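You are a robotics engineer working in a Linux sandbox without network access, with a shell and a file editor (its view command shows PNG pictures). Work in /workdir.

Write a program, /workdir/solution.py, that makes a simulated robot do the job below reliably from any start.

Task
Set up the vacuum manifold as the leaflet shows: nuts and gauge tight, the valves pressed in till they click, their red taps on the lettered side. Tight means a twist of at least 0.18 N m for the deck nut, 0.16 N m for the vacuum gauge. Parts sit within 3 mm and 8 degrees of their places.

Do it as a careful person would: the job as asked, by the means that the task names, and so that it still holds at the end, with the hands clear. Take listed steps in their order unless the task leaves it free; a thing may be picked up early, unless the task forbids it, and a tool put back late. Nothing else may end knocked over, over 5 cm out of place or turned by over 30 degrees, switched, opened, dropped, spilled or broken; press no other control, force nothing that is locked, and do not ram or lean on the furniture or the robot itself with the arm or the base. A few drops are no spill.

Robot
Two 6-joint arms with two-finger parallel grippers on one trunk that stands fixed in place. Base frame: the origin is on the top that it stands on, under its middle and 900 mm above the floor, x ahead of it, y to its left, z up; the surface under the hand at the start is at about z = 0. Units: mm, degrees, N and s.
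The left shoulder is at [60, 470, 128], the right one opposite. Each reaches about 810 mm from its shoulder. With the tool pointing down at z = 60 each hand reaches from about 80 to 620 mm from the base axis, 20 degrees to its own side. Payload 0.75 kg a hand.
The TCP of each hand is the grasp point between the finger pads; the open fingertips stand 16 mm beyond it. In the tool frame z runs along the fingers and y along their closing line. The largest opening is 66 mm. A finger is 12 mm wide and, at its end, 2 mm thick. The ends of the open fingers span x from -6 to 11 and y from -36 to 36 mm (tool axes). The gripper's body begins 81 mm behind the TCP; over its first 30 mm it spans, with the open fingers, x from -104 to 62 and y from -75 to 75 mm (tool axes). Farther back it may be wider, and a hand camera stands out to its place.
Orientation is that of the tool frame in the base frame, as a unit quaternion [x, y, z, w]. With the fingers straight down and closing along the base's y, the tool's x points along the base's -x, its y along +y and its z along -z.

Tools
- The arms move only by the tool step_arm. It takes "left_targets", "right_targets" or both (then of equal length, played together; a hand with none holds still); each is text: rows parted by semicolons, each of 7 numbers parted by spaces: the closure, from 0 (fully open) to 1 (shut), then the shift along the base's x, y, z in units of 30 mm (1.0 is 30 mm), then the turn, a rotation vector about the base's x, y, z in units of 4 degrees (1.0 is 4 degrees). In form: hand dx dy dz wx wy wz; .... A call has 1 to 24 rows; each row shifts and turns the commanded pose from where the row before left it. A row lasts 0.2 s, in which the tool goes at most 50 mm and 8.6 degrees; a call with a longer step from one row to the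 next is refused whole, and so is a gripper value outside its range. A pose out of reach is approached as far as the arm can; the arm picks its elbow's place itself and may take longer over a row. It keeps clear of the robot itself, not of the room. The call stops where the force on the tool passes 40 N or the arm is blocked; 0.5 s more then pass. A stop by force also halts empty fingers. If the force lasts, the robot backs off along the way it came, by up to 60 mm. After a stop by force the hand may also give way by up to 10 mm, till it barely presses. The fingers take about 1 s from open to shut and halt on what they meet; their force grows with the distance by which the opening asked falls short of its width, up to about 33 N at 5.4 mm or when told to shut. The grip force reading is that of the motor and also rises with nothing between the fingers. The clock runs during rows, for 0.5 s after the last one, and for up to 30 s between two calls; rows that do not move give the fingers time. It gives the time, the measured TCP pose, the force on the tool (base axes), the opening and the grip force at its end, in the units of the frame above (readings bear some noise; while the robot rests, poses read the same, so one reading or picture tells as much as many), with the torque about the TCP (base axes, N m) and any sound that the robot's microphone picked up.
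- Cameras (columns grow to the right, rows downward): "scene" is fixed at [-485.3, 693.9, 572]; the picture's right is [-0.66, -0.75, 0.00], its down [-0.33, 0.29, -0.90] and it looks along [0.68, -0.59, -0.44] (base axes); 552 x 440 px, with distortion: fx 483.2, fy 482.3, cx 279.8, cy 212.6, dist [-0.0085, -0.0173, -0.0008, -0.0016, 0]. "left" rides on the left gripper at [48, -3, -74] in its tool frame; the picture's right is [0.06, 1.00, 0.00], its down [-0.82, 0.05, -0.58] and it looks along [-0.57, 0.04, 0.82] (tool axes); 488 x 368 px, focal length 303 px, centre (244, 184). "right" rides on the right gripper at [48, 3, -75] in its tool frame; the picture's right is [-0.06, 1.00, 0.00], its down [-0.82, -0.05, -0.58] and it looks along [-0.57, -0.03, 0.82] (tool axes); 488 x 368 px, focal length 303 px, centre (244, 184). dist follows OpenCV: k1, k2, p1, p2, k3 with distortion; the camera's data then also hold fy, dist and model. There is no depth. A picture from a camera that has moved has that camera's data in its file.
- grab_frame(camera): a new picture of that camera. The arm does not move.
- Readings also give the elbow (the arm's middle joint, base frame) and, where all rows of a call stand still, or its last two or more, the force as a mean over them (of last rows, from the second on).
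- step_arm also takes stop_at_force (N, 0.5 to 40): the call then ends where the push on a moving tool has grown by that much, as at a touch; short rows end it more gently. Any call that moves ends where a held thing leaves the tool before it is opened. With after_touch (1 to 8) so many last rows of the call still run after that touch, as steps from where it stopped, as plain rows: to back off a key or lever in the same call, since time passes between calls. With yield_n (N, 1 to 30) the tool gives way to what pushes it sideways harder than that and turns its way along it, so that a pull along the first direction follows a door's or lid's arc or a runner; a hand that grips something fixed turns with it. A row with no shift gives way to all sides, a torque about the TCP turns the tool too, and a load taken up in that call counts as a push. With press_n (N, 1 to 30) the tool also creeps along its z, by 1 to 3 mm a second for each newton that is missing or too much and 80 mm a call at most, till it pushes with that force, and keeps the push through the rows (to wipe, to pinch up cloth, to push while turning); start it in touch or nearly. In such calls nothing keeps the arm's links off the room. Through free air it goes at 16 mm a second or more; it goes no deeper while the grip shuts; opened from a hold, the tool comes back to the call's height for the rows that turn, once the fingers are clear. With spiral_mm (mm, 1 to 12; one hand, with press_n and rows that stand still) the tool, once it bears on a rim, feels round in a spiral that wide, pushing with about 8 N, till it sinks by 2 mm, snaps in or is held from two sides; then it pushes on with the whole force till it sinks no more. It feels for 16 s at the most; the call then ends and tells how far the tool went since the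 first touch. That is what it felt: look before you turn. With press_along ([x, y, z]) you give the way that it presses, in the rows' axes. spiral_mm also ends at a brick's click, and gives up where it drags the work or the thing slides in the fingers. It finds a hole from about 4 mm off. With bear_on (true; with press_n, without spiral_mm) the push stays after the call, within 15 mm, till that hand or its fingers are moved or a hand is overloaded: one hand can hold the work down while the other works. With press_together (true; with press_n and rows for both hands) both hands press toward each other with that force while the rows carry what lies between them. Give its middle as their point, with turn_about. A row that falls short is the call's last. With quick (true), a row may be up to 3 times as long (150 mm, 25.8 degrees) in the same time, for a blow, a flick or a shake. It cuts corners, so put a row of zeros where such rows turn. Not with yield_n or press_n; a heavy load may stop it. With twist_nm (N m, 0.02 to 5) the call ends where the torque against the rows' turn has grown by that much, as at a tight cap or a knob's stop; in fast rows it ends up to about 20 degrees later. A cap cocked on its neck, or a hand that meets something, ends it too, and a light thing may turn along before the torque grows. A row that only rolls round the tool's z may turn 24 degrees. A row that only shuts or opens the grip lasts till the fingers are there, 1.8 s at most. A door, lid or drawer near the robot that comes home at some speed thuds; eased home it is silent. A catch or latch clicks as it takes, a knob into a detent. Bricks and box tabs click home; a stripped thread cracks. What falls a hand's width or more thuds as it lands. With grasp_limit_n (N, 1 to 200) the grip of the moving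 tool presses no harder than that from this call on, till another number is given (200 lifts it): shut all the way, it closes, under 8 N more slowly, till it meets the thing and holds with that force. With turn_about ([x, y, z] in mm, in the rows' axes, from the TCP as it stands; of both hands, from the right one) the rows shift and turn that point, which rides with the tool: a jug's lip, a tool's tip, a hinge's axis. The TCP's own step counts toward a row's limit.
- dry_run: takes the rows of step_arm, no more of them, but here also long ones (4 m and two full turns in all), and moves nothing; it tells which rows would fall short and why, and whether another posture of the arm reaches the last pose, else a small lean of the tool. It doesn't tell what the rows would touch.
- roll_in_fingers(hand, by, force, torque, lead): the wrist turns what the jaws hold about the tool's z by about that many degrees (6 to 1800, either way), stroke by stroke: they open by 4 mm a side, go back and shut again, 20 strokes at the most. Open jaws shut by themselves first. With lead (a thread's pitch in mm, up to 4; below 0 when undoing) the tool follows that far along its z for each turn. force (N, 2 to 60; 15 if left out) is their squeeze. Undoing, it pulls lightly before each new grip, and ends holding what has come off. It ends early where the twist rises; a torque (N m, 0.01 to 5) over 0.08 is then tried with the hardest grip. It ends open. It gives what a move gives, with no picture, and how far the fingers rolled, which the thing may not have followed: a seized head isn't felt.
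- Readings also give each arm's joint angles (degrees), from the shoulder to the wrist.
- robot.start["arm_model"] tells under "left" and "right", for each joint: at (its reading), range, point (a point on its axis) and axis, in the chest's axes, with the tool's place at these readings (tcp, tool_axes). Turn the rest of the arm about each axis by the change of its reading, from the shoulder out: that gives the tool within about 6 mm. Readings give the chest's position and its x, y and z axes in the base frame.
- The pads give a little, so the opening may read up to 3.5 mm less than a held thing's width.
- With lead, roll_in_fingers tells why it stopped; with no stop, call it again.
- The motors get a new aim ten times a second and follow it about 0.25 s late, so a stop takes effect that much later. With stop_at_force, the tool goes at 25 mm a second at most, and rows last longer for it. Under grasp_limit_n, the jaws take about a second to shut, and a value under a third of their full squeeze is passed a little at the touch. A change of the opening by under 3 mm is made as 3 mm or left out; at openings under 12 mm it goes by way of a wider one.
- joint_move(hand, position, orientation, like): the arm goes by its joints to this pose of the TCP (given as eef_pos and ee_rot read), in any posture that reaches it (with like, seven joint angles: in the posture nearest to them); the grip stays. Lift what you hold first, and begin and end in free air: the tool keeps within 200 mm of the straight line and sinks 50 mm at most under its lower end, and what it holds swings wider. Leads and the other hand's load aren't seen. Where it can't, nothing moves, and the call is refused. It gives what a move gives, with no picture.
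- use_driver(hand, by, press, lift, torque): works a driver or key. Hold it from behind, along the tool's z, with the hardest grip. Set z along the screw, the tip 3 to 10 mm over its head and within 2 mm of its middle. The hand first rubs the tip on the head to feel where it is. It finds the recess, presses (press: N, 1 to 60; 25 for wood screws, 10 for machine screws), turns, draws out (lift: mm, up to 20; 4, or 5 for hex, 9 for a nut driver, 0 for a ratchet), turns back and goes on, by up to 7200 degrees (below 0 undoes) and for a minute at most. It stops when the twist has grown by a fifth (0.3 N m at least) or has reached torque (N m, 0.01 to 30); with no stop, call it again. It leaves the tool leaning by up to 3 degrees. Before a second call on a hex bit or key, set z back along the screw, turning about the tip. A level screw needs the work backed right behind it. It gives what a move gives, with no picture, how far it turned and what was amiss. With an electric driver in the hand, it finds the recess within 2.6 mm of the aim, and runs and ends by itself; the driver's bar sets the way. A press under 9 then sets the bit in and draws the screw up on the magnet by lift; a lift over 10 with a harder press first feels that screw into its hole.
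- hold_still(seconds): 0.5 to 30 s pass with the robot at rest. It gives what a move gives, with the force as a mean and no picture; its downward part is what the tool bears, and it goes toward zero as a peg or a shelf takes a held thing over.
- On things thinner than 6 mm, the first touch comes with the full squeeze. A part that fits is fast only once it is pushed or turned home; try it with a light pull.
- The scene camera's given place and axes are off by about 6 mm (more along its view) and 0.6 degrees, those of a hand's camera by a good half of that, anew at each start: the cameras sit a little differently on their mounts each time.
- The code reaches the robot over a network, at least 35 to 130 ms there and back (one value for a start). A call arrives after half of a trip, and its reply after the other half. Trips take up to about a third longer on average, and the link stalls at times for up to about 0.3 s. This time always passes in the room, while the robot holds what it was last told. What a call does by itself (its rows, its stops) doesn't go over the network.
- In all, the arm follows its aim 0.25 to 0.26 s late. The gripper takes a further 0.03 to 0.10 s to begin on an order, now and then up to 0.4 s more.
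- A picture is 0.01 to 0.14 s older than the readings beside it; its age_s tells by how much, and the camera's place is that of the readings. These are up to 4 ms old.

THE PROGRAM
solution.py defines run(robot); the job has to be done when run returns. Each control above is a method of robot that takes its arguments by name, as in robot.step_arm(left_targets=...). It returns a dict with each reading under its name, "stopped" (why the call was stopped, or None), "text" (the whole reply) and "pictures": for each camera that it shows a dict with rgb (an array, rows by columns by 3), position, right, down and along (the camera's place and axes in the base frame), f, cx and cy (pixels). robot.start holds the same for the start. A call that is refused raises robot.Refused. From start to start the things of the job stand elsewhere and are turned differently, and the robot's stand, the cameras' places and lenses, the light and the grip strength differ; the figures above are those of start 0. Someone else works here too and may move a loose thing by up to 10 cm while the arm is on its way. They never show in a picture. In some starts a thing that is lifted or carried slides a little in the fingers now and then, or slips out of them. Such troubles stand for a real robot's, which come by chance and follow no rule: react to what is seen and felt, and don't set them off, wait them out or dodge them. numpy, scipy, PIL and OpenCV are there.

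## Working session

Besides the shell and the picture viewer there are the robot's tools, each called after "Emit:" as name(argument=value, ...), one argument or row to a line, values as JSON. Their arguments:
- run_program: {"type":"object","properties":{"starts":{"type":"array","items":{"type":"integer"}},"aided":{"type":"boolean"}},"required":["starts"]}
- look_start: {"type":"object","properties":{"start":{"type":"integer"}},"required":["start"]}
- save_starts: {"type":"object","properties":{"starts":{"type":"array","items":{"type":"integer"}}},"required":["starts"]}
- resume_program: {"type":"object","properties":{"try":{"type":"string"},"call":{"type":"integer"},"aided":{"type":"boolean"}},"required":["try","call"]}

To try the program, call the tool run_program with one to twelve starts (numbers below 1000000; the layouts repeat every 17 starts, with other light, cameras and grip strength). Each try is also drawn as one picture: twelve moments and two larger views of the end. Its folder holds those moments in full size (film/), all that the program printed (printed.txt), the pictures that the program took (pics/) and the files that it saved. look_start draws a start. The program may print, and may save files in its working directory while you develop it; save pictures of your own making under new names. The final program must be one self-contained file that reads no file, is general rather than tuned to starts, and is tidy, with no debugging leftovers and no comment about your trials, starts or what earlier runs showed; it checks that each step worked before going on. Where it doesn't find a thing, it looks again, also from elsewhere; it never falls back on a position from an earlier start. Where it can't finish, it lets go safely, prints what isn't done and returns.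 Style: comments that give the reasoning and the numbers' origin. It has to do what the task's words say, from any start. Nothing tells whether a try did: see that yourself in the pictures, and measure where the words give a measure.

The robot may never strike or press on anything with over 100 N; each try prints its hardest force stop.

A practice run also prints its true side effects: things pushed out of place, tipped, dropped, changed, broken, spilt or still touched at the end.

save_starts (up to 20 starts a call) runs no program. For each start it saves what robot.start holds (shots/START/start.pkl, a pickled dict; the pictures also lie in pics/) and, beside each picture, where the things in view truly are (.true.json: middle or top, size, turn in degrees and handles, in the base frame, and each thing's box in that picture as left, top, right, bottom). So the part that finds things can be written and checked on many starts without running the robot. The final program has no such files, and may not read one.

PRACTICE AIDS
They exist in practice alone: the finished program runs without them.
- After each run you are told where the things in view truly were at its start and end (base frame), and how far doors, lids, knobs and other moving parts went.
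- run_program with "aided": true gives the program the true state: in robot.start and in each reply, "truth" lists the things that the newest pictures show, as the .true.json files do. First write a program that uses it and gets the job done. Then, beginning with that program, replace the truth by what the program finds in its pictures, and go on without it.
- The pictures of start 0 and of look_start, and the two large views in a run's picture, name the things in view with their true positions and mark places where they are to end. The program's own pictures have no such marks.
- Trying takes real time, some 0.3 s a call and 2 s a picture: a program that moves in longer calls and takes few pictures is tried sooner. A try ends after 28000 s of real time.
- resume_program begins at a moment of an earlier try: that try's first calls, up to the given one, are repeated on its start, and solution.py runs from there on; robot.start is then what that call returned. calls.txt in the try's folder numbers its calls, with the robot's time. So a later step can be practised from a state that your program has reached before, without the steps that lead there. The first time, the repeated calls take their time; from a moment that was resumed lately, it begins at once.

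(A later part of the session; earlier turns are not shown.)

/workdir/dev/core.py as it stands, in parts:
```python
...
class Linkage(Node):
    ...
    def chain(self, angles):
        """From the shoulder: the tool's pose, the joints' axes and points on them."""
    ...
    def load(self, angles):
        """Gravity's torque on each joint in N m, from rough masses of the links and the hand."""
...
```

```bash
cd /workdir && cat dev/dbg.py dev/build.py dev/show.py dev/sum.py dev/v.py solution.py; ls runs | tail -20; ls runs/035_start2; ls shots
```

```text
import core
from core import *
np.set_printoptions(precision=2,suppress=True,linewidth=200)
def overlay(world,pic,cam,sc=2,parts=None):
    im=cv2.resize(np.clip(pic.rgb*1.2,0,255).astype(np.uint8)[:,:,::-1],None,fx=sc,fy=sc,interpolation=cv2.INTER_CUBIC)
    for part,(P,uv,n,k) in world.sightings(pic,cam,parts or world.parts()).items():
        off=pic.search(uv,n,k,3)[0]
        for p,o in zip(uv,np.abs(off).min(1)): cv2.circle(im,tuple(((p+.5)*sc*16-8).astype(int).tolist()),6*sc,(0,255,0) if o<.9 else (0,255,255) if o<2 else (0,0,255),-1,cv2.LINE_AA,4)
    return im[::-1,::-1].copy()
def ps(T): return '(%.1f %.1f %.1f yaw %.1f tilt %.1f)'%(*T[:3,3],yaw_of(T),tilt_of(T))
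def cs(c): return ' '.join('%s:%d/%d'%(p.name,v[1],v[0]) for p,v in c.items())
def grid(ims,cols):
    ims=list(ims)
    while len(ims)%cols: ims.append(np.zeros_like(ims[0]))
    return np.vstack([np.hstack(ims[i:i+cols]) for i in range(0,len(ims),cols)])
import pickle,time,os,sys
class Tap:
    """robot wrapper: counts and logs calls"""
    def __init__(s,robot,n=0): s.r=robot;s.start=robot.start;s.Refused=robot.Refused;s.n=n;s.log=[('start',{},robot.start)];s.verbose=False
    def __getattr__(s,name):
        def call(**kw):
            r=getattr(s.r,name)(**kw);s.n+=1;s.log.append((name,kw,r));return r
        return call
    def dump(s): pickle.dump(s.log,open('log.pkl','wb'))
class Replay:
    Refused=RuntimeError
    def __init__(s,f): s.log=pickle.load(open(f,'rb'));s.start=s.log[0][2];s.n=0
    def __getattr__(s,name):
        def call(**kw):
            s.n+=1;assert s.log[s.n][0]==name,(s.n,name,s.log[s.n][0]);return s.log[s.n][2]
        return call
def walk(b,rp):
    """yield (arm,picture) for each logged hand picture"""
    while rp.n+1<len(rp.log):
        name,kw,r=rp.log[rp.n+1]
        if name=='grab_frame' and kw['camera']!='scene':
            arm=getattr(b,kw['camera']);yield arm,arm.photo()
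        else:
            rp.n+=1
            if 'left_eef_pos' in r: b.left.note(r);b.right.note(r)
def survey(b):
    for arm,views,want in((b.right,((250,-160,260,90),(250,-260,260,90),(250,-350,260,90)),[b.trough,b.funnel_rack,b.gauge,*b.nuts]),(b.left,((190,130,260,0),(250,330,230,-90),(260,380,220,0),(320,440,220,90)),[b.base,b.deck,b.rack])):
        for v in views:
            arm.travel(pointing(*v),220);pic,c=b.look(arm)
            for th in want:
                if not th.known: b.find(th,arm,pic)
def freeze(b,name):
    t=b.robot;b.robot=b.left.robot=b.right.robot=None
    pickle.dump((t.n,b),open(name+'.pkl','wb'));print('== state',name,'call',t.n)
    b.robot=b.left.robot=b.right.robot=t
def thaw(robot,path):
    n,b=pickle.load(open('/workdir/runs/'+path+'.pkl','rb'));t=Tap(robot,n);b.robot=b.left.robot=b.right.robot=t
    for p in b.world.nodes:
        f=getattr(core,p.name.replace('manifold ','').replace('waste ','').split(' ')[0]+'_shape',None)
        if f and 'rack' not in p.name: p.shape=f()
    for a in (b.left,b.right):
        if not hasattr(a,'heard'): a.heard=''
        if not hasattr(a,'top'): a.top=a.links.angles
        if not hasattr(a,'commanded'): a.commanded=a.links.read_pose(a.links.angles)[:3,:3]
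    return t,b
def see(b,arm,tag=''):
    pic,c=b.look(arm);cv2.imwrite(f'o{b.robot.n:03d}{tag}.png',overlay(b.world,pic,arm.camera));print(b.robot.n,tag,cs(c));return pic,c
def st(arm,T=None,tag=''):
    r=arm.reply;h=arm.side
    print(arm.robot.n,tag,'t%.0f'%r['time'],'err' if T is not None else 'at',gap(T,arm.pose())/spread(1,1) if T is not None else ps(arm.pose()),'F',np.array(r[h+'_wrist_force']),'w',r[h+'_gripper_width'],r[h+'_gripper_force'],r['stopped'] or '',r.get('sound') or '')
def extra(r): print('   >',' | '.join(l for l in r['text'].split('\n') if not l.startswith(('left_','right_','time','chest','truth'))))
def _trace(s,miss,turn): print('      settle',miss,turn)

# ---- instrumentation for the whole job
def short(t): return (t or '').replace('the force on the tool','F').replace(' (left hand)','').replace(' (right hand)','').split(';')[0].replace('stopped in row','row').replace('changed by as much as was asked','')[:60]
def instrument(level=1):
    if getattr(core,'_instr',0): return
    core._instr=1
    def wrap_(cls,name,after=None,before=None):
        f=getattr(cls,name)
        def g(self,*a,**k):
            if before: before(self,*a,**k)
            r=f(self,*a,**k)
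            if after: after(self,r,*a,**k)
            return r
        setattr(cls,name,g)
    def head(arm): return '%d t%.0f %s'%(arm.robot.n,arm.reply['time'],arm.side[0])
    def save(b,pic,arm,tag=''): cv2.imwrite(f'o{b.robot.n:04d}{tag}.jpg',overlay(b.world,pic,arm.camera))
    def a_look(b,r,arm,*a):
        save(b,r[0],arm);print(head(arm),'look',cs(r[1]).replace('manifold ','').replace('waste ','').replace('funnel ','f').replace('valve ','v').replace('column ','c').replace('nut ','n'))
    wrap_(core.Bench,'look',a_look)
    def a_find(b,r,th,arm,pic):
        if r: save(b,pic,arm,'f')
        print(head(arm),'find',th.name,ps(th.pose()) if r else 'NO')
    wrap_(core.Bench,'find',a_find)
    def a_hold(b,pic,arm):
        p=arm.held;c=b.world.agreement(pic,arm.camera,[p]);save(b,pic,arm,'h')
        print(head(arm),'hold',cs(c),'in tool',p.local[:3,3],'tilt %.1f'%tilt_of(p.local),'w',arm.opening)
    wrap_(core.Hands,'check_hold',a_hold)
    def a_send(arm,r,steps,**o):
        q=arm.reply;snd=[l for l in q['text'].split('\n') if not l.startswith(('left_','right_','time','chest','truth','stopped','left joints','right joints'))]
        if q['stopped'] or any(k in o for k in('press_n','twist_nm','stop_at_force')) or q.get('sound'):
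            print(head(arm),' '.join(f'{k[:6]}={v:.3g}' for k,v in o.items() if k!='press_along'),'tips',apply(arm.pose(),(0,0,17)),'F',np.array(q[arm.side+'_wrist_force']),'Tz',q[arm.side+'_wrist_torque'][2],'j6 %.0f'%arm.rolled(),'w',arm.opening,short(q['stopped']),' | '.join(snd)[:160])
    wrap_(core.Arm,'send',a_send)
    def a_lower(b,r,arm,place,force): print(head(arm),'lower -> height %.1f'%r,'miss',gap(place,arm.held.pose())[:2])
    wrap_(core.Hands,'lower',a_lower)
    def a_appr(arm,r,target,point=(0,0,15),**k): print(head(arm),'approach miss',gap(target@at(*point),arm.pose()@at(*point))/spread(1,1))
    wrap_(core.Arm,'approach',a_appr)
    wrap_(core.Hands,'pick',lambda b,r,arm,p:print(head(arm),'PICKED',p.name,'w',arm.opening,'heading %.0f'%heading(arm.pose()),'lean %.0f'%tilt_of(arm.pose())))
    wrap_(core.Arm,'photo',lambda arm,pic:setattr(core,'_pic',pic))
    def a_seated(b,r,arm,p,seat):
        save(b,core._pic,arm,'s');print(head(arm),'SEATED' if r else 'NOT SEATED',cs(b.world.agreement(core._pic,arm.camera,[p])),gap(seat,p.local)/spread(1,1),'base',ps(b.base.pose()))
    wrap_(core.Hands,'seated',a_seated)
    wrap_(core.Hands,'set_down',before=lambda b,arm,spot:print(head(arm),'set down at',ps(spot)))
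def drive(robot,state=None,first=None,last=None):
    instrument();import shutil;shutil.copy('/workdir/dev/core.py','core_used.py')
    if state: t,b=thaw(robot,state)
    else: t=Tap(robot);b=Job(t)
    steps=b.steps();names=[n for n,_ in steps]
    try:
        for name,step in steps[names.index(first) if first else 0:names.index(last)+1 if last else None]:
            print('=====',name);step();freeze(b,name.replace(' ',''))
    except Exception as e:
        import traceback;print('TROUBLE',e);print(' > '.join('%s:%d'%(f.name,f.lineno) for f in traceback.extract_tb(e.__traceback__) if f.name not in('g','drive')))
    finally: t.dump();sys.stdout.flush()
    return t,b
def rel(b,part,other):
    J=World.relative(part,other);return np.sqrt(np.diag(J@b.world.cov@J.T))/spread(1,1)
import glob,sys
src=''.join(open(f).read() for f in sorted(glob.glob('/workdir/src/*.py')))
open('/workdir/dev/core.py','w').write(src.rstrip()+'\n')
if len(sys.argv)>1: open('/workdir/solution.py','w').write(src.rstrip()+'\n')
import pickle,sys,numpy as np
log=pickle.load(open('/workdir/runs/'+sys.argv[1]+'/log.pkl','rb'));side=sys.argv[4] if len(sys.argv)>4 else 'left'
for i in range(int(sys.argv[2]),min(int(sys.argv[3])+1,len(log))):
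    n,kw,r=log[i]
    rows=kw.get(side+'_targets')
    s=''
    if rows:
        R=np.array([[float(v) for v in x.split()] for x in rows.split(';')]);s='%d rows c%.2f d %s w %s'%(len(R),R[0,0],(R[:,1:4].sum(0)*30).round(1),(R[:,4:].sum(0)*4).round(1))
    print(i,n,s,{k:v for k,v in kw.items() if 'targets' not in k and k!='press_along'},'->','t',r.get('time'),r.get(side+'_eef_pos'),r.get(side+'_wrist_force'),r.get(side+'_gripper_width'),(r.get('stopped') or '')[:50],[l for l in r['text'].split('\n') if 'heard' in l or 'press' in l])
import sys,re,glob
for d in sorted(glob.glob('/workdir/runs/'+sys.argv[1]+'*')):
    out=[];name=None;t=t0=0;c={}
    def flush():
        if name: out.append('%s %ds%s'%(name,t-t0,''.join(' %s%d'%kv for kv in c.items())))
    for l in open(d+'/log.txt'):
        m=re.match(r'\d+ t(\d+)',l)
        if m: t=int(m[1])
        if l.startswith('====='): flush();name=l[6:].strip().replace('funnel ','f').replace('valve ','v').replace('column ','c').replace('nut ','n');t0=t;c={}
        for k,pat in (('L',' lower -> '),('NF',' NO\n'),('NS','NOT SEATED'),('T','twist_'),('!','TROUBLE')):
            if pat in l: c[k]=c.get(k,0)+1
    flush();print(d.split('/')[-1],'| '.join(out).replace(' L1|','|'))
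# v.py cols scale run/name ... : montage of overlays
import sys,cv2,numpy as np,glob
cols=int(sys.argv[1]);sc=float(sys.argv[2]);ims=[];run=None
for a in sys.argv[3:]:
    if 'start' in a: run=a;continue
    if a[0]=='p': f=glob.glob(f'/workdir/runs/{run}/pics/{int(a[1:]):03d}_*.png')[0];im=cv2.resize(cv2.imread(f)[::-1,::-1],None,fx=2,fy=2,interpolation=cv2.INTER_CUBIC)
    else:
        n=int(a.rstrip('hfs'));im=cv2.imread(f'/workdir/runs/{run}/o{n:04d}{a[len(str(n)):]}.jpg')
    im=cv2.resize(im,None,fx=sc,fy=sc,interpolation=cv2.INTER_AREA);cv2.putText(im,run[-8:]+' '+a,(5,18),0,.6,(0,255,255),2);ims.append(im)
while len(ims)%cols: ims.append(ims[0]*0)
cv2.imwrite('/workdir/dev/m.png',np.vstack([np.hstack(ims[i:i+cols]) for i in range(0,len(ims),cols)]))
import sys; sys.path.insert(0,'/workdir/dev')
from dbg import *
def run(robot):
    sys.stdout=open('log.txt','w',buffering=1)
    drive(robot)
021_start0
022_start0
023_start0
024_start0
025_start0
026_start0
027_start0
028_start0
029_start0
030_start0
031_start0
032_start0
033_start0
034_start0
035_start1
035_start2
035_start3
035_start4
035_start5
035_start6
calls.txt
column1.pkl
column2.pkl
column3.pkl
column4.pkl
core_used.py
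deck.pkl
film
film.png
funnel1.pkl
funnel2.pkl
funnel3.pkl
funnel4.pkl
gauge.pkl
log.pkl
log.txt
nut1.pkl
nut2.pkl
o0002.jpg
o0002f.jpg
o0004.jpg
o0004f.jpg
o0006.jpg
o0006f.jpg
o0008.jpg
o0008f.jpg
o0011.jpg
o0011f.jpg
o0013.jpg
o0013f.jpg
o0016.jpg
o0019.jpg
o0019f.jpg
o0022.jpg
o0024.jpg
o0034h.jpg
o0036h.jpg
o0037.jpg
o0039h.jpg
o0048.jpg
o0048s.jpg
o0052.jpg
o0054.jpg
o0064h.jpg
o0066h.jpg
o0067.jpg
o0069h.jpg
o0078.jpg
o0078s.jpg
o0082.jpg
o0084.jpg
o0094h.jpg
o0096h.jpg
o0101.jpg
o0105.jpg
o0107.jpg
o0117h.jpg
o0119h.jpg
o0120.jpg
o0122h.jpg
o0131.jpg
o0142.jpg
o0153.jpg
o0158.jpg
o0169.jpg
o0181.jpg
o0193.jpg
o0205.jpg
o0216.jpg
o0216s.jpg
o0220.jpg
o0222.jpg
o0232h.jpg
o0234h.jpg
o0238.jpg
o0242.jpg
o0244.jpg
o0254h.jpg
o0256h.jpg
o0257.jpg
o0259h.jpg
o0269h.jpg
o0278.jpg
o0289.jpg
o0300.jpg
o0311.jpg
o0322.jpg
o0334.jpg
o0346.jpg
o0358.jpg
o0369.jpg
o0369s.jpg
o0373.jpg
o0375.jpg
o0385h.jpg
o0387h.jpg
o0388.jpg
o0390h.jpg
o0399.jpg
o0410.jpg
o0415.jpg
o0426.jpg
o0432.jpg
o0450.jpg
o0461.jpg
o0461s.jpg
o0465.jpg
o0467.jpg
o0477h.jpg
o0479h.jpg
o0480.jpg
o0482h.jpg
o0494.jpg
o0494s.jpg
o0506.jpg
o0506s.jpg
o0509.jpg
o0511.jpg
o0521h.jpg
o0523h.jpg
o0524.jpg
o0526h.jpg
o0538.jpg
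o0538s.jpg
o0541.jpg
o0543.jpg
o0553h.jpg
o0555h.jpg
o0556.jpg
o0558h.jpg
o0570.jpg
o0570s.jpg
o0573.jpg
o0575.jpg
o0585h.jpg
o0587h.jpg
o0588.jpg
o0590h.jpg
o0602.jpg
o0602s.jpg
o0605.jpg
o0607.jpg
o0617h.jpg
o0619h.jpg
o0620.jpg
o0622h.jpg
o0638.jpg
o0638s.jpg
o0641.jpg
o0643.jpg
o0653h.jpg
o0655h.jpg
o0656.jpg
o0658h.jpg
o0669.jpg
o0669s.jpg
o0672.jpg
o0674.jpg
o0684h.jpg
o0686h.jpg
o0687.jpg
o0689h.jpg
o0700.jpg
o0700s.jpg
o0703.jpg
o0705.jpg
o0715h.jpg
o0717h.jpg
o0718.jpg
o0720h.jpg
o0731.jpg
o0731s.jpg
o0735.jpg
o0737.jpg
o0747h.jpg
o0749h.jpg
o0753.jpg
o0757.jpg
o0759.jpg
o0769h.jpg
o0771h.jpg
o0772.jpg
o0774h.jpg
o0790.jpg
o0790s.jpg
o0793.jpg
o0795.jpg
o0805h.jpg
o0807h.jpg
o0808.jpg
o0810h.jpg
o0821.jpg
o0821s.jpg
o0824.jpg
o0826.jpg
o0836h.jpg
o0838h.jpg
o0839.jpg
o0841h.jpg
o0852.jpg
o0852s.jpg
o0855.jpg
o0857.jpg
o0869.jpg
o0871.jpg
o0880h.jpg
o0882h.jpg
o0883.jpg
o0885h.jpg
o0906.jpg
o0906s.jpg
o0910.jpg
o0912.jpg
o0922h.jpg
o0924h.jpg
o0928.jpg
pics
printed.txt
solution.py
survey.pkl
tidyingup.pkl
trough.pkl
valve1.pkl
valve2.pkl
valve3.pkl
valve4.pkl
0
1
10
11
12
13
14
15
16
2
3
4
5
6
7
8
9
```

View /workdir/start0/pics/000_scene.png

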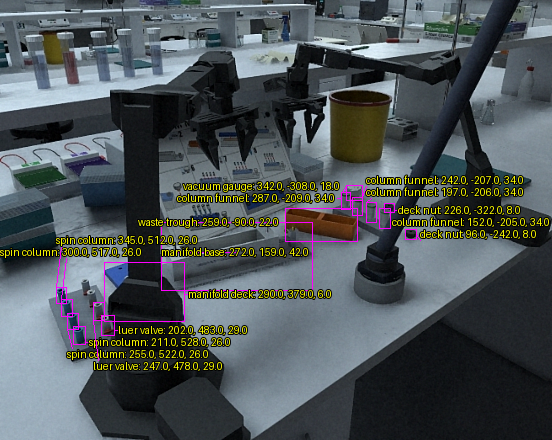

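```bash
cd /workdir && python dev/sum.py 035 && sed -n 1,140p runs/035_start5/log.txt | cut -c1-220
```

```text
035_start1 survey 26s NF5| trough 50s NF1 L1 NS1 !1
035_start2 survey 32s NF10| trough 54s NF1| deck 44s| n1 230s L2 T8| n2 245s L3 T8| gauge 145s L1 T6| v1 63s L1 NS1| v2 42s| v3 43s| v4 41s| c1 50s| c2 43s| c3 44s| c4 43s| f1 85s L2| f2 43s| f3 46s| f4 77s| tidying up 33s L1
035_start3 survey 34s NF9| trough 83s L2| deck 41s| n1 187s L2 T8| n2 264s NF1 L2 T10| gauge 178s L2 T6| v1 65s L1 NS1| v2 44s| v3 43s| v4 43s| c1 44s| c2 45s| c3 49s| c4 44s| f1 81s L2| f2 46s| f3 47s L1 NS1 !1
035_start4 survey 28s NF7| trough 51s NF1| deck 48s| n1 200s L2 T8| n2 226s L2 T8| gauge 184s L2 T6 NF1| v1 63s L1 NS1| v2 48s| v3 62s| v4 41s| c1 53s| c2 49s| c3 43s| c4 41s| f1 89s L2| f2 42s| f3 75s NF8 !1
035_start5 survey 28s NF7| trough 51s NF1| deck 37s| n1 187s L2 T8| n2 221s L2 T9| gauge 115s L1 T6| v1 61s L1 NS1| v2 41s| v3 41s| v4 46s| c1 41s| c2 42s| c3 42s| c4 42s| f1 77s L2| f2 41s| f3 42s| f4 42s| tidying up 31s L1
035_start6 survey 32s NF6| trough 72s NF1| deck 43s| n1 240s L2 T9| n2 250s L2 T8| gauge 230s NF9 L2 T4 !1
===== survey
2 t4 r look 
2 t4 r find waste trough (284.6 -90.9 0.0 yaw 22.5 tilt 0.0)
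2 t4 r find funnel rack NO
2 t4 r find gauge NO
2 t4 r find nut 1 NO
2 t4 r find nut 2 NO
4 t8 r look trough:392/401
4 t8 r find funnel rack (278.1 -222.1 -0.1 yaw -0.1 tilt 0.0)
4 t8 r find gauge (453.9 -261.0 -0.0 yaw 3.0 tilt 0.0)
4 t8 r find nut 1 (148.9 -203.5 -0.0 yaw 0.1 tilt 0.0)
4 t8 r find nut 2 NO
6 t12 r look frack:107/107 f1:67/81 f2:69/79 f3:61/77 f4:51/70 trough:341/346 gauge:78/99 n1:54/58
6 t12 r find nut 2 (323.1 -310.6 -0.0 yaw 0.0 tilt 0.0)
9 t20 l look 
9 t20 l find manifold base (181.6 142.7 -0.0 yaw -76.6 tilt 0.0)
9 t20 l find deck NO
9 t20 l find valve rack NO
11 t28 l look 
11 t28 l find deck (295.3 387.9 0.0 yaw -4.1 tilt 0.0)
11 t28 l find valve rack (284.6 490.1 -0.0 yaw -10.2 tilt 0.0)
== state survey call 11
===== trough
14 t35 l look 
14 t35 l find waste trough NO
17 t39 l look trough:342/405 frack:93/93 f2:58/84 f3:53/76 f4:61/76 gauge:103/115
17 t39 l find waste trough (291.9 -94.3 -0.0 yaw 19.1 tilt 0.0)
20 t44 l look trough:435/505 frack:102/102 f3:62/86 f4:73/88 n1:43/75
22 t45 l look trough:394/460 frack:113/113 f3:75/109 f4:85/99
27 t52 l approach miss [-0.93  0.29 -0.63 -0.27 -0.35 -0.18]
28 t53 l stop_a=12 tips [286.14 -97.41  33.12] F [-1.3  4.6  2.2] Tz 0.04 j6 5 w 36.1  
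30 t55 l PICKED waste trough w 11.3 heading -70 lean 20
32 t57 l hold waste trough:280/326 in tool [16.61  0.24 51.49] tilt 20.3 w 11.3
34 t62 l hold waste trough:286/322 in tool [16.59  0.06 51.08] tilt 20.0 w 11.3
35 t62 l look trough:288/322 base:57/70 v4:8/19 c3:15/22 c4:27/33
37 t64 l hold waste trough:278/323 in tool [16.69  0.1  51.02] tilt 20.1 w 11.3
42 t71 l approach miss [-0.44 -0.26 -0.06 -0.25  0.1  -0.17]
43 t76 l stop_a=6 tips [191.36 171.44  53.13] F [ 0.4  0.4 -0.9] Tz -0.09 j6 -106 w 11.3 row 21: F  
43 t76 l lower -> height 1.4 miss [-1.04 -0.1 ]
46 t79 l look base:359/401 deck:157/159
46 t79 l SEATED waste trough:420/459 [-0.66 -0.54  0.46  0.22  0.02 -0.11] base (198.2 141.0 0.0 yaw -72.4 tilt 0.1)
== state trough call 46
===== deck
49 t84 l look vrack:89/89 v2:125/138 v3:83/93 c3:99/104 deck:375/375
51 t85 l look deck:380/380 vrack:56/56 v3:84/100
56 t92 l approach miss [-0.47 -0.54 -0.29 -0.19  0.12 -0.2 ]
57 t93 l stop_a=12 tips [302.11 389.56   3.7 ] F [-0.4 -0.4  4.4] Tz 0.0 j6 -14 w 65.8  
59 t95 l PICKED deck w 57.5 heading -0 lean 0
61 t97 l hold deck:362/374 in tool [ 3.37 -0.05 19.69] tilt 0.1 w 57.5
63 t101 l hold deck:363/375 in tool [ 3.45 -0.12 19.55] tilt 0.3 w 57.5
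64 t101 l look deck:362/374 base:178/196 trough:98/100
66 t103 l hold deck:360/372 in tool [ 3.38 -0.07 19.68] tilt 0.2 w 57.5
71 t110 l approach miss [ 0.09  0.28  0.2  -0.41  0.12 -0.15]
72 t113 l stop_a=6 tips [189.15 164.92  62.9 ] F [ 0.1  1.4 -0.9] Tz -0.01 j6 8 w 57.5 row 13: F  
72 t113 l lower -> height 0.1 miss [ 0.21 -0.92]
75 t116 l look base:278/301 n1:39/50
75 t116 l SEATED deck:369/372 [ 0.32 -0.06  0.32 -0.15  0.06  0.14] base (196.9 140.4 0.0 yaw -72.6 tilt 0.1)
== state deck call 75
===== nut 1
79 t124 r look frack:162/167 f1:140/142 f2:115/123 f3:97/107 f4:54/66 n1:97/113 gauge:29/33
81 t126 r look frack:114/116 f1:181/185 f2:40/44 n1:114/136
86 t133 r approach miss [-0.47 -0.91 -0.17  0.01  0.09  0.33]
87 t134 r stop_a=12 tips [ 149.47 -204.94    3.75] F [0.7 2.4 3.9] Tz -0.05 j6 70 w 43.9  
89 t136 r PICKED nut 1 w 24.4 heading -1 lean 0
89 t136 r set down at (130.0 0.0 0.0 yaw -1.2 tilt 0.0)
91 t137 r hold nut 1:72/93 in tool [ 2.95 -0.05 21.09] tilt 0.9 w 24.4
93 t141 r hold nut 1:80/94 in tool [ 2.9   0.01 21.12] tilt 1.0 w 24.4
94 t143 r stop_a=6 tips [132.86   1.7    3.98] F [1.6 2.6 2.2] Tz 0.0 j6 80 w 24.4 row 6: F  
94 t143 r lower -> height -0.1 miss [-0.09  1.82]
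97 t146 r look base:212/238 n1:108/131
101 t157 l look base:287/330 deck:33/33 n1:88/113
103 t159 l look base:217/239 n1:103/135
108 t165 l approach miss [-0.01  1.24 -1.93  0.09 -0.06  0.26]
109 t166 l stop_a=12 tips [131.16   3.69   3.03] F [-0.4  5.8  1.6] Tz -0.01 j6 -77 w 43.9  
111 t168 l PICKED nut 1 w 24.4 heading -1 lean 0
113 t170 l hold nut 1:75/94 in tool [ 0.82  0.06 23.02] tilt 1.8 w 24.4
115 t174 l hold nut 1:81/94 in tool [ 0.8   0.04 23.05] tilt 1.8 w 24.4
116 t174 l look base:291/307 deck:363/363 n1:83/94 vrack:23/27
118 t175 l hold nut 1:81/95 in tool [ 0.92  0.02 22.94] tilt 1.6 w 24.4
123 t182 l approach miss [ 0.27 -0.26 -0.16 -0.23 -0.07 -0.09]
124 t183 l stop_a=6 tips [159.79 271.67  82.3 ] F [ 0.5  1.  -6.5] Tz -0.01 j6 -76 w 24.4 row 6: F  
124 t183 l lower -> height -1.2 miss [0.37 0.19]
127 t186 l look base:62/70 deck:84/84 n1:106/145 vrack:37/38
132 t192 l approach miss [ 0.26 -0.23 -0.53  0.03 -0.05  0.03]
135 t198 l twist_=0.12 tips [156.54 273.84  77.85] F [-1.2  0.5 -2.2] Tz 0.07 j6 159 w 24.6  
138 t202 l look base:31/37 deck:88/92 n1:92/144 vrack:16/48 v1:28/33 c1:9/14
143 t208 l approach miss [ 0.22  0.14 -0.31 -0.    0.06 -0.09]
146 t215 l twist_=0.12 tips [156.54 275.49  77.47] F [-2.  -1.1 -0.1] Tz 0.01 j6 159 w 25.1  
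149 t219 l look base:33/37 deck:89/92 n1:104/147 vrack:44/45 v1:17/30 c1:15/15
151 t225 l twist_=0.12 tips [157.37 274.36  78.09] F [ 1.6 -5.  -2.1] Tz 0.06 j6 159 w 24.6  
154 t230 l look base:33/37 deck:87/94 n1:100/146
156 t235 l twist_=0.12 tips [157.53 274.27  78.25] F [ 0.4 -3.1 -1. ] Tz 0.01 j6 159 w 25.1  
159 t239 l look base:33/37 deck:87/93 n1:91/146 vrack:36/49 v1:27/33 c1:9/14
161 t246 l twist_=0.12 tips [157.41 274.44  78.23] F [-0.3 -4.2 -0.6] Tz 0.04 j6 159 w 25.1  
164 t250 l look base:29/37 deck:89/94 n1:98/145 vrack:15/47 v1:22/32 c1:11/16
167 t266 l twist_=0.12 tips [157.65 274.35  78.08] F [ 1.7 -2.5 -0.2] Tz 0.07 j6 159 w 24.6  
170 t270 l look base:31/37 deck:88/92 n1:90/145 vrack:17/48 v1:26/29 c1:8/14
173 t286 l twist_=0.12 tips [157.57 274.97  78.42] F [-0.4  0.3  0.5] Tz -0.2 j6 151 w 25.1 row 22: the torque grew by the amount asked 
176 t290 l look base:101/103 deck:179/185 n1:99/143 vrack:57/58 v3:32/41 v4:19/23 c3:15/15
181 t296 l approach miss [-0.21  0.12 -0.17 -0.24  0.05  0.07]
184 t300 l twist_=0.25 tips [158.19 273.99  77.82] F [ 0.3  2.1 -0.1] Tz -0.14 j6 -90 w 24.4 row 5: the torque grew by the amount asked 
187 t303 l look base:118/118 deck:275/281 vrack:49/49 v4:60/73 c4:37/40
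187 t303 l SEATED nut 1:92/124 [ 0.07  0.05 -0.06  0.53 -0.36  0.  ] base (197.7 145.8 -0.1 yaw -72.5 tilt 0.1)
== state nut1 call 187
===== nut 2
191 t310 r look gauge:158/186 n2:93/108 frack:76/76 f4:16/23
193 t311 r look gauge:141/175 n2:108/138 frack:34/34
198 t318 r approach miss [-0.65  0.53 -0.42  0.14 -0.12 -0.03]
199 t319 r stop_a=12 tips [ 326.25 -309.      3.08] F [2.1 0.9 3.3] Tz -0.04 j6 0 w 44.4  
201 t321 r PICKED nut 2 w 24.4 heading 29 lean 0
201 t321 r set down at (150.0 -20.0 0.0 yaw -0.9 tilt 0.0)
203 t323 r hold nut 2:94/94 in tool [-0.02  0.06 20.84] tilt 1.5 w 24.4
205 t328 r hold nut 2:88/94 in tool [-0.18  0.06 20.98] tilt 1.9 w 24.4
206 t330 r stop_a=6 tips [150.88 -15.47   5.12] F [-0.4  2.7  3.7] Tz -0.02 j6 47 w 24.4  
206 t330 r lower -> height 1.1 miss [0.92 4.68]
209 t333 r look base:272/310 deck:16/17 n2:113/135
213 t343 l look base:248/312 deck:40/44 n2:85/108
215 t345 l look base:220/257 n2:104/134
220 t351 l approach miss [-0.78  0.64  0.18 -0.08  0.02 -0.23]
221 t352 l stop_a=12 tips [152.36 -15.13   2.61] F [1.5 0.3 3.3] Tz -0.01 j6 -90 w 44.4  
223 t354 l PICKED nut 2 w 24.8 heading 14 lean 0
225 t356 l hold nut 2:84/95 in tool [ 0.29  0.05 22.31] tilt 1.8 w 24.8
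227 t359 l hold nut 2:83/95 in tool [ 0.13 -0.   22.79] tilt 1.5 w 24.8
228 t359 l look base:407/456 deck:352/353 n2:85/96
230 t361 l hold nut 2:92/96 in tool [ 0.08 -0.01 22.86] tilt 1.7 w 24.8
235 t367 l approach miss [-0.66  0.36 -0.06 -0.04 -0.03  0.15]
236 t369 l stop_a=6 tips [221.83  74.24  81.57] F [-1.2  3.8 -6. ] Tz 0.01 j6 -81 w 24.8 row 6: F  
236 t369 l lower -> height -1.4 miss [ 0.96 -0.15]
239 t371 l look base:150/162 deck:361/366 n2:95/144
244 t377 l approach miss [ 0.32 -0.6   3.7  -0.63 -0.25 -0.03]
250 t383 l approach miss [-0.39  0.34  0.58  0.01  0.06 -0.18]
253 t389 l twist_=0.12 tips [218.47  74.68  78.48] F [-2.9  5.4  0.3] Tz 0.07 j6 159 w 24.6  
256 t393 l look base:153/163 deck:318/320 n2:92/147
261 t399 l approach miss [-0.07 -0.26  3.67 -0.62 -0.37  0.06]
267 t406 l approach miss [-0.31  0.59  0.43 -0.01 -0.22 -0.15]
270 t412 l twist_=0.12 tips [218.29  74.64  79.06] F [-0.5  0.1  6.8] Tz 0.07 j6 159 w 25.1  
273 t416 l look base:150/163 deck:312/314 n2:94/146
275 t422 l twist_=0.12 tips [219.41  73.57  77.52] F [ 1.3 -4.5  0.4] Tz 0.08 j6 160 w 24.6  
278 t426 l look base:144/162 deck:310/315 n2:96/147
283 t433 l approach miss [-0.25 -0.12  0.47 -0.51 -0.19 -0.02]
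```

View /workdir/runs/035_start5/film.png

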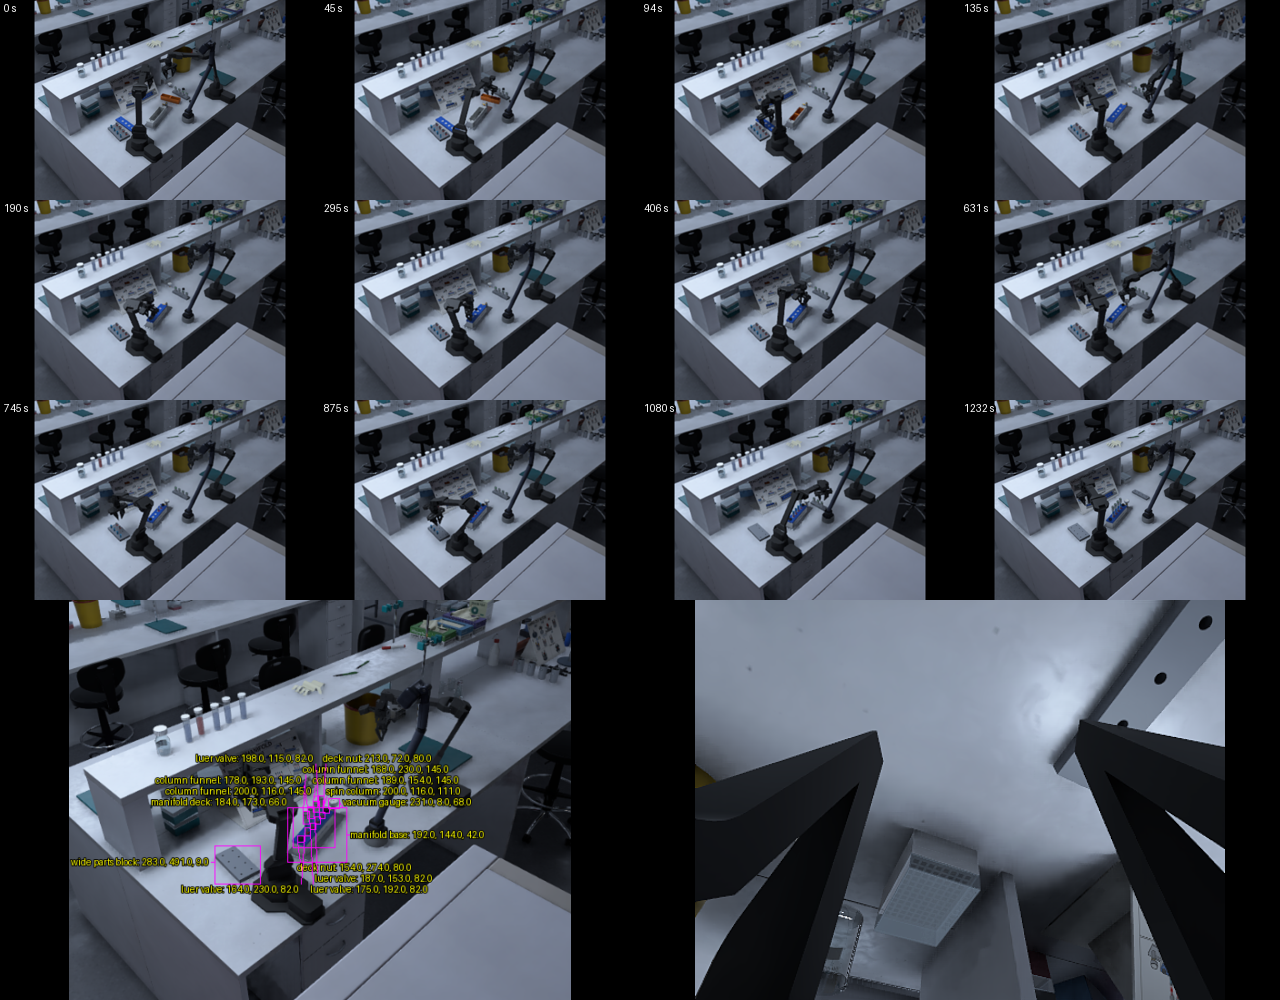

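```bash
cd /workdir && sed -n '/===== funnel 1/,$p' runs/035_start2/log.txt | cut -c1-230 | grep -v " hold " | head -90
```

```text
===== funnel 1
735 t1127 r look frack:128/144 f2:152/170 f3:144/159 f4:105/138
737 t1129 r look frack:110/135 f2:160/172 f3:173/195 f4:114/180
742 t1136 r approach miss [ 0.26  0.42  0.66  0.18 -0.15 -0.16]
743 t1137 r stop_a=12 tips [ 192.03 -222.59    3.07] F [-1.5 -0.8  2.7] Tz -0.04 j6 63 w 62.1  
745 t1139 r PICKED funnel rack w 44.5 heading -4 lean 1
745 t1139 r set down at (190.0 -80.0 0.0 yaw 0.0 tilt 0.0)
750 t1148 r stop_a=6 tips [194.11 -76.71   4.  ] F [ 0.3  0.3 -2.2] Tz 0.0 j6 69 w 44.5 row 6: F  
750 t1148 r lower -> height 1.3 miss [1.59 3.38]
753 t1151 r look frack:114/133 f2:151/166 f3:162/189 f4:136/171 base:29/32
757 t1162 l look frack:71/97 f1:132/142 f2:54/74 base:121/172 gauge:36/55
759 t1164 l look frack:75/99 f1:167/183 f2:51/62 base:43/79
764 t1171 l approach miss [ 0.16  0.96 -1.69  0.18 -0.17 -0.1 ]
765 t1172 l stop_a=12 tips [125.14 -77.39  40.93] F [-0.2  5.8  1.6] Tz 0.07 j6 -45 w 34.8  
767 t1174 l PICKED funnel 1 w 21.4 heading -45 lean 15
772 t1179 l look base:102/125 deck:63/63 n2:56/90 c1:56/82 f1:111/116
779 t1188 l approach miss [-0.52 -0.72  0.78 -0.33 -0.08  0.15]
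784 t1194 l approach miss [-0.11 -0.14  0.49  0.19  0.04  0.11]
785 t1196 l stop_a=6 tips [234.73 116.53 150.97] F [-1.1  2.5  0.3] Tz 0.03 j6 41 w 21.4 row 9: F  
785 t1196 l lower -> height -0.4 miss [-0.27 -1.19]
786 t1199 l press_=3 tips [234.64 116.41 150.87] F [ 0.7 -0.4  3.8] Tz 0.05 j6 41 w 21.4  
787 t1201 l press_=1 tips [234.64 116.41 150.87] F [ 2.2 -1.4  5.6] Tz 0.03 j6 41 w 21.4  
790 t1204 l look base:113/123 deck:80/86 gauge:121/149 v1:38/53 c1:28/40 frack:42/42 f2:46/65 f3:58/79 f4:59/77
790 t1204 l SEATED funnel 1:168/179 [0.15 0.17 0.09 0.37 0.64 0.  ] base (239.4 149.4 -0.1 yaw -95.8 tilt 0.2)
== state funnel1 call 790
===== funnel 2
793 t1210 l look frack:62/93 f2:131/143 f3:107/119 f4:50/71 base:154/216 gauge:114/140
795 t1212 l look frack:43/73 f2:174/184 f3:83/100 f4:35/48 base:95/141 gauge:15/34
800 t1218 l approach miss [-0.19  0.88 -2.04  0.23 -0.01  0.27]
801 t1220 l stop_a=12 tips [169.96 -80.06  41.81] F [ 0.5 -4.9  4.1] Tz 0.02 j6 -57 w 34.4  
803 t1222 l PICKED funnel 2 w 21.8 heading -29 lean 15
808 t1225 l look frack:50/75 f3:90/105 f4:65/94 base:33/48 deck:26/27 gauge:70/119 f2:112/125
815 t1236 l approach miss [-0.57 -0.1   0.28 -0.06  0.   -0.11]
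816 t1239 l stop_a=6 tips [238.5  158.13 152.17] F [-3.5  3.9 -2.8] Tz 0.04 j6 46 w 21.7 row 10: F  
816 t1239 l lower -> height -0.3 miss [-0.34 -0.02]
817 t1241 l press_=3 tips [239.06 157.22 152.1 ] F [ 1.2 -0.7  5. ] Tz 0.0 j6 46 w 21.7  
818 t1243 l press_=1 tips [239.05 157.32 152.  ] F [ 2.6 -1.5  8.4] Tz -0.03 j6 46 w 21.7  
821 t1247 l look base:118/140 deck:99/121 gauge:59/67 v2:44/66 c2:28/41 f1:30/150 frack:62/63 f3:50/68 f4:50/66
821 t1247 l SEATED funnel 2:176/182 [ 0.2   0.5   0.29  0.13  0.08 -0.  ] base (239.5 149.3 0.1 yaw -95.9 tilt 0.1)
== state funnel2 call 821
===== funnel 3
824 t1254 l look frack:94/112 f3:138/152 f4:92/120 base:123/175 gauge:156/187
826 t1256 l look frack:67/74 f3:164/180 f4:126/153 base:109/139 gauge:37/73
831 t1262 l approach miss [-0.81  0.38  2.72 -0.3  -0.04  0.22]
832 t1264 l stop_a=12 tips [215.34 -78.6   42.05] F [ 1.1 -5.3  3.3] Tz 0.03 j6 -67 w 33.7  
834 t1266 l PICKED funnel 3 w 21.2 heading -14 lean 15
839 t1274 l look base:99/99 deck:93/109 v2:46/57 c2:26/54 c3:59/83 f3:107/117 f4:45/57
846 t1283 l approach miss [-0.38  0.37  0.66 -0.07 -0.08  0.24]
847 t1285 l stop_a=6 tips [243.44 196.22 153.46] F [-1.4  1.2  0.8] Tz 0.04 j6 51 w 21.2 row 9: F  
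847 t1285 l lower -> height -0.1 miss [ 0.28 -0.75]
848 t1288 l press_=3 tips [243.34 196.32 153.36] F [ 0.8 -1.2  3.5] Tz 0.08 j6 51 w 21.2  
849 t1289 l press_=1 tips [243.34 196.52 153.35] F [ 2.2 -2.6  8.2] Tz -0.02 j6 51 w 21.2  
852 t1293 l look base:145/145 deck:134/141 gauge:22/28 v3:49/63 c3:26/38 f1:20/120 f2:145/157 frack:57/57 f4:51/58
852 t1293 l SEATED funnel 3:173/183 [-0.24  0.11  0.62  0.27  0.61 -0.01] base (239.2 149.4 0.2 yaw -95.8 tilt 0.1)
== state funnel3 call 852
===== funnel 4
855 t1300 l look frack:173/177 f4:135/149 gauge:34/34
857 t1301 l look frack:143/145 f4:176/184
862 t1309 l approach miss [ 1.09 -3.84 16.81 -2.32 -0.6   0.23]
863 t1311 l stop_a=12 tips [258.56 -84.81  64.72] F [-2.2  4.2 -1.4] Tz 0.02 j6 25 w 34.2 row 9: F  
869 t1320 l look frack:177/183 f4:136/143
871 t1322 l look frack:101/101 f4:165/180
876 t1328 l approach miss [-0.24 -0.18  1.68 -0.45 -0.22  0.11]
877 t1330 l stop_a=12 tips [255.26 -80.99  38.18] F [-1.   0.2 -1. ] Tz 0.03 j6 26 w 35.0 row 4: F  
878 t1331 l PICKED funnel 4 w 20.9 heading -91 lean 14
883 t1338 l look base:96/96 deck:97/111 v3:55/60 v4:20/26 c3:21/58 c4:62/96 f1:7/34 f3:2/9 f4:115/123
890 t1348 l approach miss [-0.78 -1.15  0.74 -0.11 -0.09 -0.25]
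895 t1353 l approach miss [-0.35 -0.67  0.14 -0.02 -0.09  0.16]
900 t1359 l approach miss [ 0.45  0.38 -0.64 -0.31 -0.16  0.14]
901 t1362 l stop_a=6 tips [247.31 239.99 150.01] F [-1.8  1.9 -2.2] Tz 0.04 j6 58 w 20.9 row 9: F  
901 t1362 l lower -> height -0.2 miss [-1.08 -0.71]
902 t1364 l press_=3 tips [248.26 239.07 149.84] F [ 1.5 -0.2  6.5] Tz 0.01 j6 58 w 20.9  
903 t1366 l press_=1 tips [248.26 239.17 149.84] F [ 3.6 -3.2  9.1] Tz -0.05 j6 58 w 20.9  
906 t1370 l look base:165/171 deck:178/183 gauge:11/23 v4:58/72 c4:27/44 f1:8/102 f2:98/129 f3:142/149 frack:68/68
906 t1370 l SEATED funnel 4:164/177 [-0.29 -0.17  0.81  0.48  0.08 -0.08] base (239.7 149.3 0.3 yaw -95.7 tilt 0.1)
== state funnel4 call 906
===== tidying up
910 t1381 r look frack:137/153 base:43/59
912 t1382 r look frack:129/149
917 t1389 r approach miss [-0.31 -0.41 -0.32  0.09 -0.06  0.29]
918 t1390 r stop_a=12 tips [190.3  -80.23   4.02] F [0.6 0.8 3.5] Tz 0.02 j6 70 w 61.5  
920 t1393 r PICKED funnel rack w 44.5 heading -1 lean 0
920 t1393 r set down at (189.4 -221.6 0.0 yaw -4.2 tilt 0.0)
925 t1400 r stop_a=6 tips [ 193.15 -219.78    4.59] F [ 0.7 -0.9 -1.8] Tz -0.05 j6 64 w 44.5 row 11: F  
925 t1400 r lower -> height 0.6 miss [0.64 2.21]
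928 t1403 r look frack:125/146
== state tidyingup call 929
```

```bash
cd /workdir && python - <<'E'
import pickle,glob
for d in sorted(glob.glob('runs/035_*')):
    log=pickle.load(open(d+'/log.pkl','rb'))
    keys=set()
    for i,(n,kw,r) in enumerate(log):
        keys|=set(r)
        if 'reach' in r['text']:
            print(d,i,n,[l for l in r['text'].split('\n') if 'reach' in l], r.get('left_joint angles'))
print(keys)
print(log[5][2]['text'])
E
```

```text
runs/035_start2 806 step_arm ['left hand out of reach, approached as far as the arm can: row 5 (row 5: the arm is stretched; short by 6.0 mm and 0.0 degrees)'] [83.1, 45.5, 0.0, 14.7, -11.5, 110.1, 46.8]
runs/035_start3 845 step_arm ['left hand out of reach, approached as far as the arm can: row 5 (row 5: the arm is stretched; short by 7.0 mm and 1.0 degrees)'] [85.6, 44.9, 0.0, 15.7, -12.6, 109.2, 51.0]
runs/035_start4 889 step_arm ['left hand out of reach, approached as far as the arm can: row 5 (row 5: the arm is stretched; short by 6.0 mm and 0.0 degrees)'] [78.5, 44.6, 0.0, 16.2, -12.5, 108.5, 45.0]
{"left joints allow a turn about the tool's z of", 'right_elbow', 'stopped', 'stopped in row 6 (right hand)', 'stopped in row 3 (left hand)', 'stopped in row 9 (left hand)', 'left_wrist_torque', 'stopped in row 7 (right hand)', 'chest position', 'stopped in row 4 (right hand)', 'time', 'right_wrist_torque', 'taken', 'stopped in row 18 (left hand)', "right joints allow a turn about the tool's z of", 'left_elbow', 'stopped in row 21 (left hand)', 'stopped in row 8 (right hand)', 'right_ee_rot', 'stopped in row 5 (left hand)', 'chest axes', 'left_joint angles', 'right_mean force', 'pictures', 'arm_model', 'stopped in row 6 (left hand)', 'stopped in row 15 (left hand)', 'stopped in row 7 (left hand)', 'stopped in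 row 5 (right hand)', 'left_mean force', 'right_gripper_width', 'right_eef_pos', 'left_gripper_force', 'right_joint angles', 'left_gripper_width', 'right_wrist_force', 'text', 'left_wrist_force', 'stops so far', 'left_ee_rot', 'left_eef_pos', 'right_gripper_force'}
time: 12.5
left_eef_pos: [324.1, 144.3, 227.2]
left_ee_rot: [0.0, 1.0, 0.005, -0.003]
left_wrist_force: [-0.9, 0.7, -1.0]
left_wrist_torque: [-0.13, -0.07, -0.01]
left_gripper_width: 66.0
left_gripper_force: 0.1
left_joint angles: [51.0, 12.4, 0.0, 74.1, 0.0, 94.3, 51.0]
left_elbow: [137.0, 374.8, 408.2]
right_eef_pos: [295.7, -377.1, 223.3]
right_ee_rot: [-0.255, 0.967, 0.015, -0.003]
right_wrist_force: [0.2, 1.0, 0.7]
right_wrist_torque: [0.02, -0.13, 0.01]
right_gripper_width: 66.0
right_gripper_force: 0.0
right_joint angles: [20.1, -19.9, 0.0, 111.3, 1.8, 88.8, -9.6]
right_elbow: [17.0, -485.9, 430.1]
right joints allow a turn about the tool's z of: [180.0, -160.0]
chest position: [0.1, 0.0, 128.1]
chest axes: [[1.0, 0.0, 0.0], [0.0, 1.0, 0.0], [0.0, 0.0, 1.0]]
```

```bash
cd /workdir && cat > dev/t_reach.py <<'E'
import sys; sys.path.insert(0,'/workdir/dev')
from dbg import *
log=pickle.load(open('/workdir/runs/035_start2/log.pkl','rb'))
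print(log[0][2]['arm_model']['left'])
n,b=pickle.load(open('/workdir/runs/035_start2/funnel1.pkl','rb'))
L=b.left.links
print(L.offset,L.give)
for e in (0,5,10,15,20,25,30,40,50):
    t,a,p=L.chain(np.array([80,45,e,0,100,0.]))
    print(e,np.linalg.norm(p[4]-p[1]),p[4])
for i in range(800,809):
    print(i,log[i][0],log[i][2].get('left_joint angles'),log[i][2].get('left_eef_pos'))
print(log[806][1])
E
python dev/t_reach.py
```

```text
{'at': [51.47, 16.61, 0.0, 60.1, -0.01, 104.07, 51.34], 'range': [[-175.0, 175.0], [-104.0, 70.0], [0.0, 0.0], [2.0, 178.0], [-175.0, 175.0], [-105.0, 126.0], [-175.0, 175.0]], 'point': [[60.0, 470.0, -48.0], [60.0, 470.0, 0.0], [60.0, 470.0, 0.0], [149.0, 358.3, 270.5], [270.2, 206.0, 316.5], [330.8, 129.9, 339.4], [330.0, 131.0, 234.7]], 'axis': [[0.0, 0.0, -1.0], [0.7823, 0.6229, 0.0], [0.0, 0.0, 0.0], [0.7823, 0.6229, 0.0], [-0.6062, 0.7613, -0.2298], [0.7823, 0.623, 0.0002], [0.0083, -0.0108, 0.9999]], 'slides': [False, False, False, False, False, False, False], 'tcp': [329.3, 132.0, 139.7], 'tool_axes': [[-1.0, 0.0013, 0.0075], [0.0014, 0.9999, 0.0108], [-0.0075, 0.0108, -0.9999]]}
[ 0.56 -0.21 -0.2  -1.62 -0.02  1.83] [ 0.   -0.    0.07  0.18  0.12  0.  ]
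0 602.9326068146357 [  80.97 -459.3   382.11]
5 604.9404129121328 [  84.04 -476.71  362.82]
10 605.7967922366956 [  86.81 -492.39  342.06]
15 605.5001141480249 [  89.25 -506.24  319.99]
20 604.050943553485 [  91.34 -518.13  296.77]
25 601.4520398362216 [  93.08 -527.99  272.6 ]
30 597.7083516195627 [  94.45 -535.73  247.64]
40 586.8173019167284 [  96.02 -544.66  196.15]
50 571.4607083537177 [  96.02 -544.66  143.87]
800 step_arm [82.9, 39.2, 0.0, 64.4, -11.9, 68.4, 56.7] [166.8, -77.4, 58.6]
801 step_arm [82.9, 39.4, 0.0, 64.8, -11.8, 67.2, 56.6] [166.5, -79.3, 54.5]
802 step_arm [82.9, 39.4, 0.0, 64.8, -11.8, 67.3, 56.6] [166.6, -78.8, 54.0]
803 step_arm [82.9, 39.4, 0.0, 64.8, -11.9, 67.3, 56.6] [166.9, -78.9, 54.1]
804 step_arm [82.8, 38.1, 0.0, 60.0, -11.1, 73.2, 54.8] [166.7, -80.7, 90.7]
805 grab_frame None None
806 step_arm [83.1, 45.5, 0.0, 14.7, -11.5, 110.1, 46.8] [162.6, -69.4, 251.8]
807 grab_frame None None
808 grab_frame None None
{'left_targets': '1.00000 -0.08919 0.06405 1.48633 -0.29755 -0.00243 -0.10306;1.00000 -0.03446 0.13074 1.07746 -0.00054 0.00089 -0.04206;1.00000 -0.03291 0.13209 1.07591 0.00080 -0.00361 -0.04705;1.00000 0.01809 0.03369 0.46307 0.49360 -0.02790 -0.03265;1.00000 -0.02227 0.10310 1.07175 0.00713 -0.02011 -0.06441;1.00000 0.41953 0.48824 0.59107 -0.17676 0.13089 -1.18961;1.00000 0.37905 0.36339 0.15502 0.19001 0.09244 -1.21261;1.00000 0.37982 0.36200 0.15548 0.19085 0.08897 -1.21628;1.00000 0.27755 0.46626 0.08279 0.05959 0.09836 -1.15791;1.00000 0.27840 0.46480 0.08326 0.06009 0.09481 -1.16125;1.00000 0.27945 0.46354 0.08363 0.06071 0.09070 -1.16635;1.00000 0.24650 0.79890 0.00772 -0.10215 0.10353 -1.64979;1.00000 0.24815 0.79659 0.00838 -0.10099 0.09637 -1.65559;1.00000 0.07097 0.84534 -0.11649 -0.27703 0.01834 -1.54227;1.00000 0.07263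 0.84340 -0.11587 -0.27580 0.01135 -1.54701;1.00000 -0.09468 0.83997 -0.24607 -0.42083 -0.10679 -1.41843;1.00000 -0.09293 0.83828 -0.24546 -0.41939 -0.11367 -1.42219;1.00000 0.01558 -0.00625 -0.99561 0.00118 -0.00045 0.04573;1.00000 0.00000 0.00000 0.00000 0.00000 0.00000 0.00000;1.00000 0.03872 -0.07457 -0.10819 0.17175 0.08925 -0.00382'}
```

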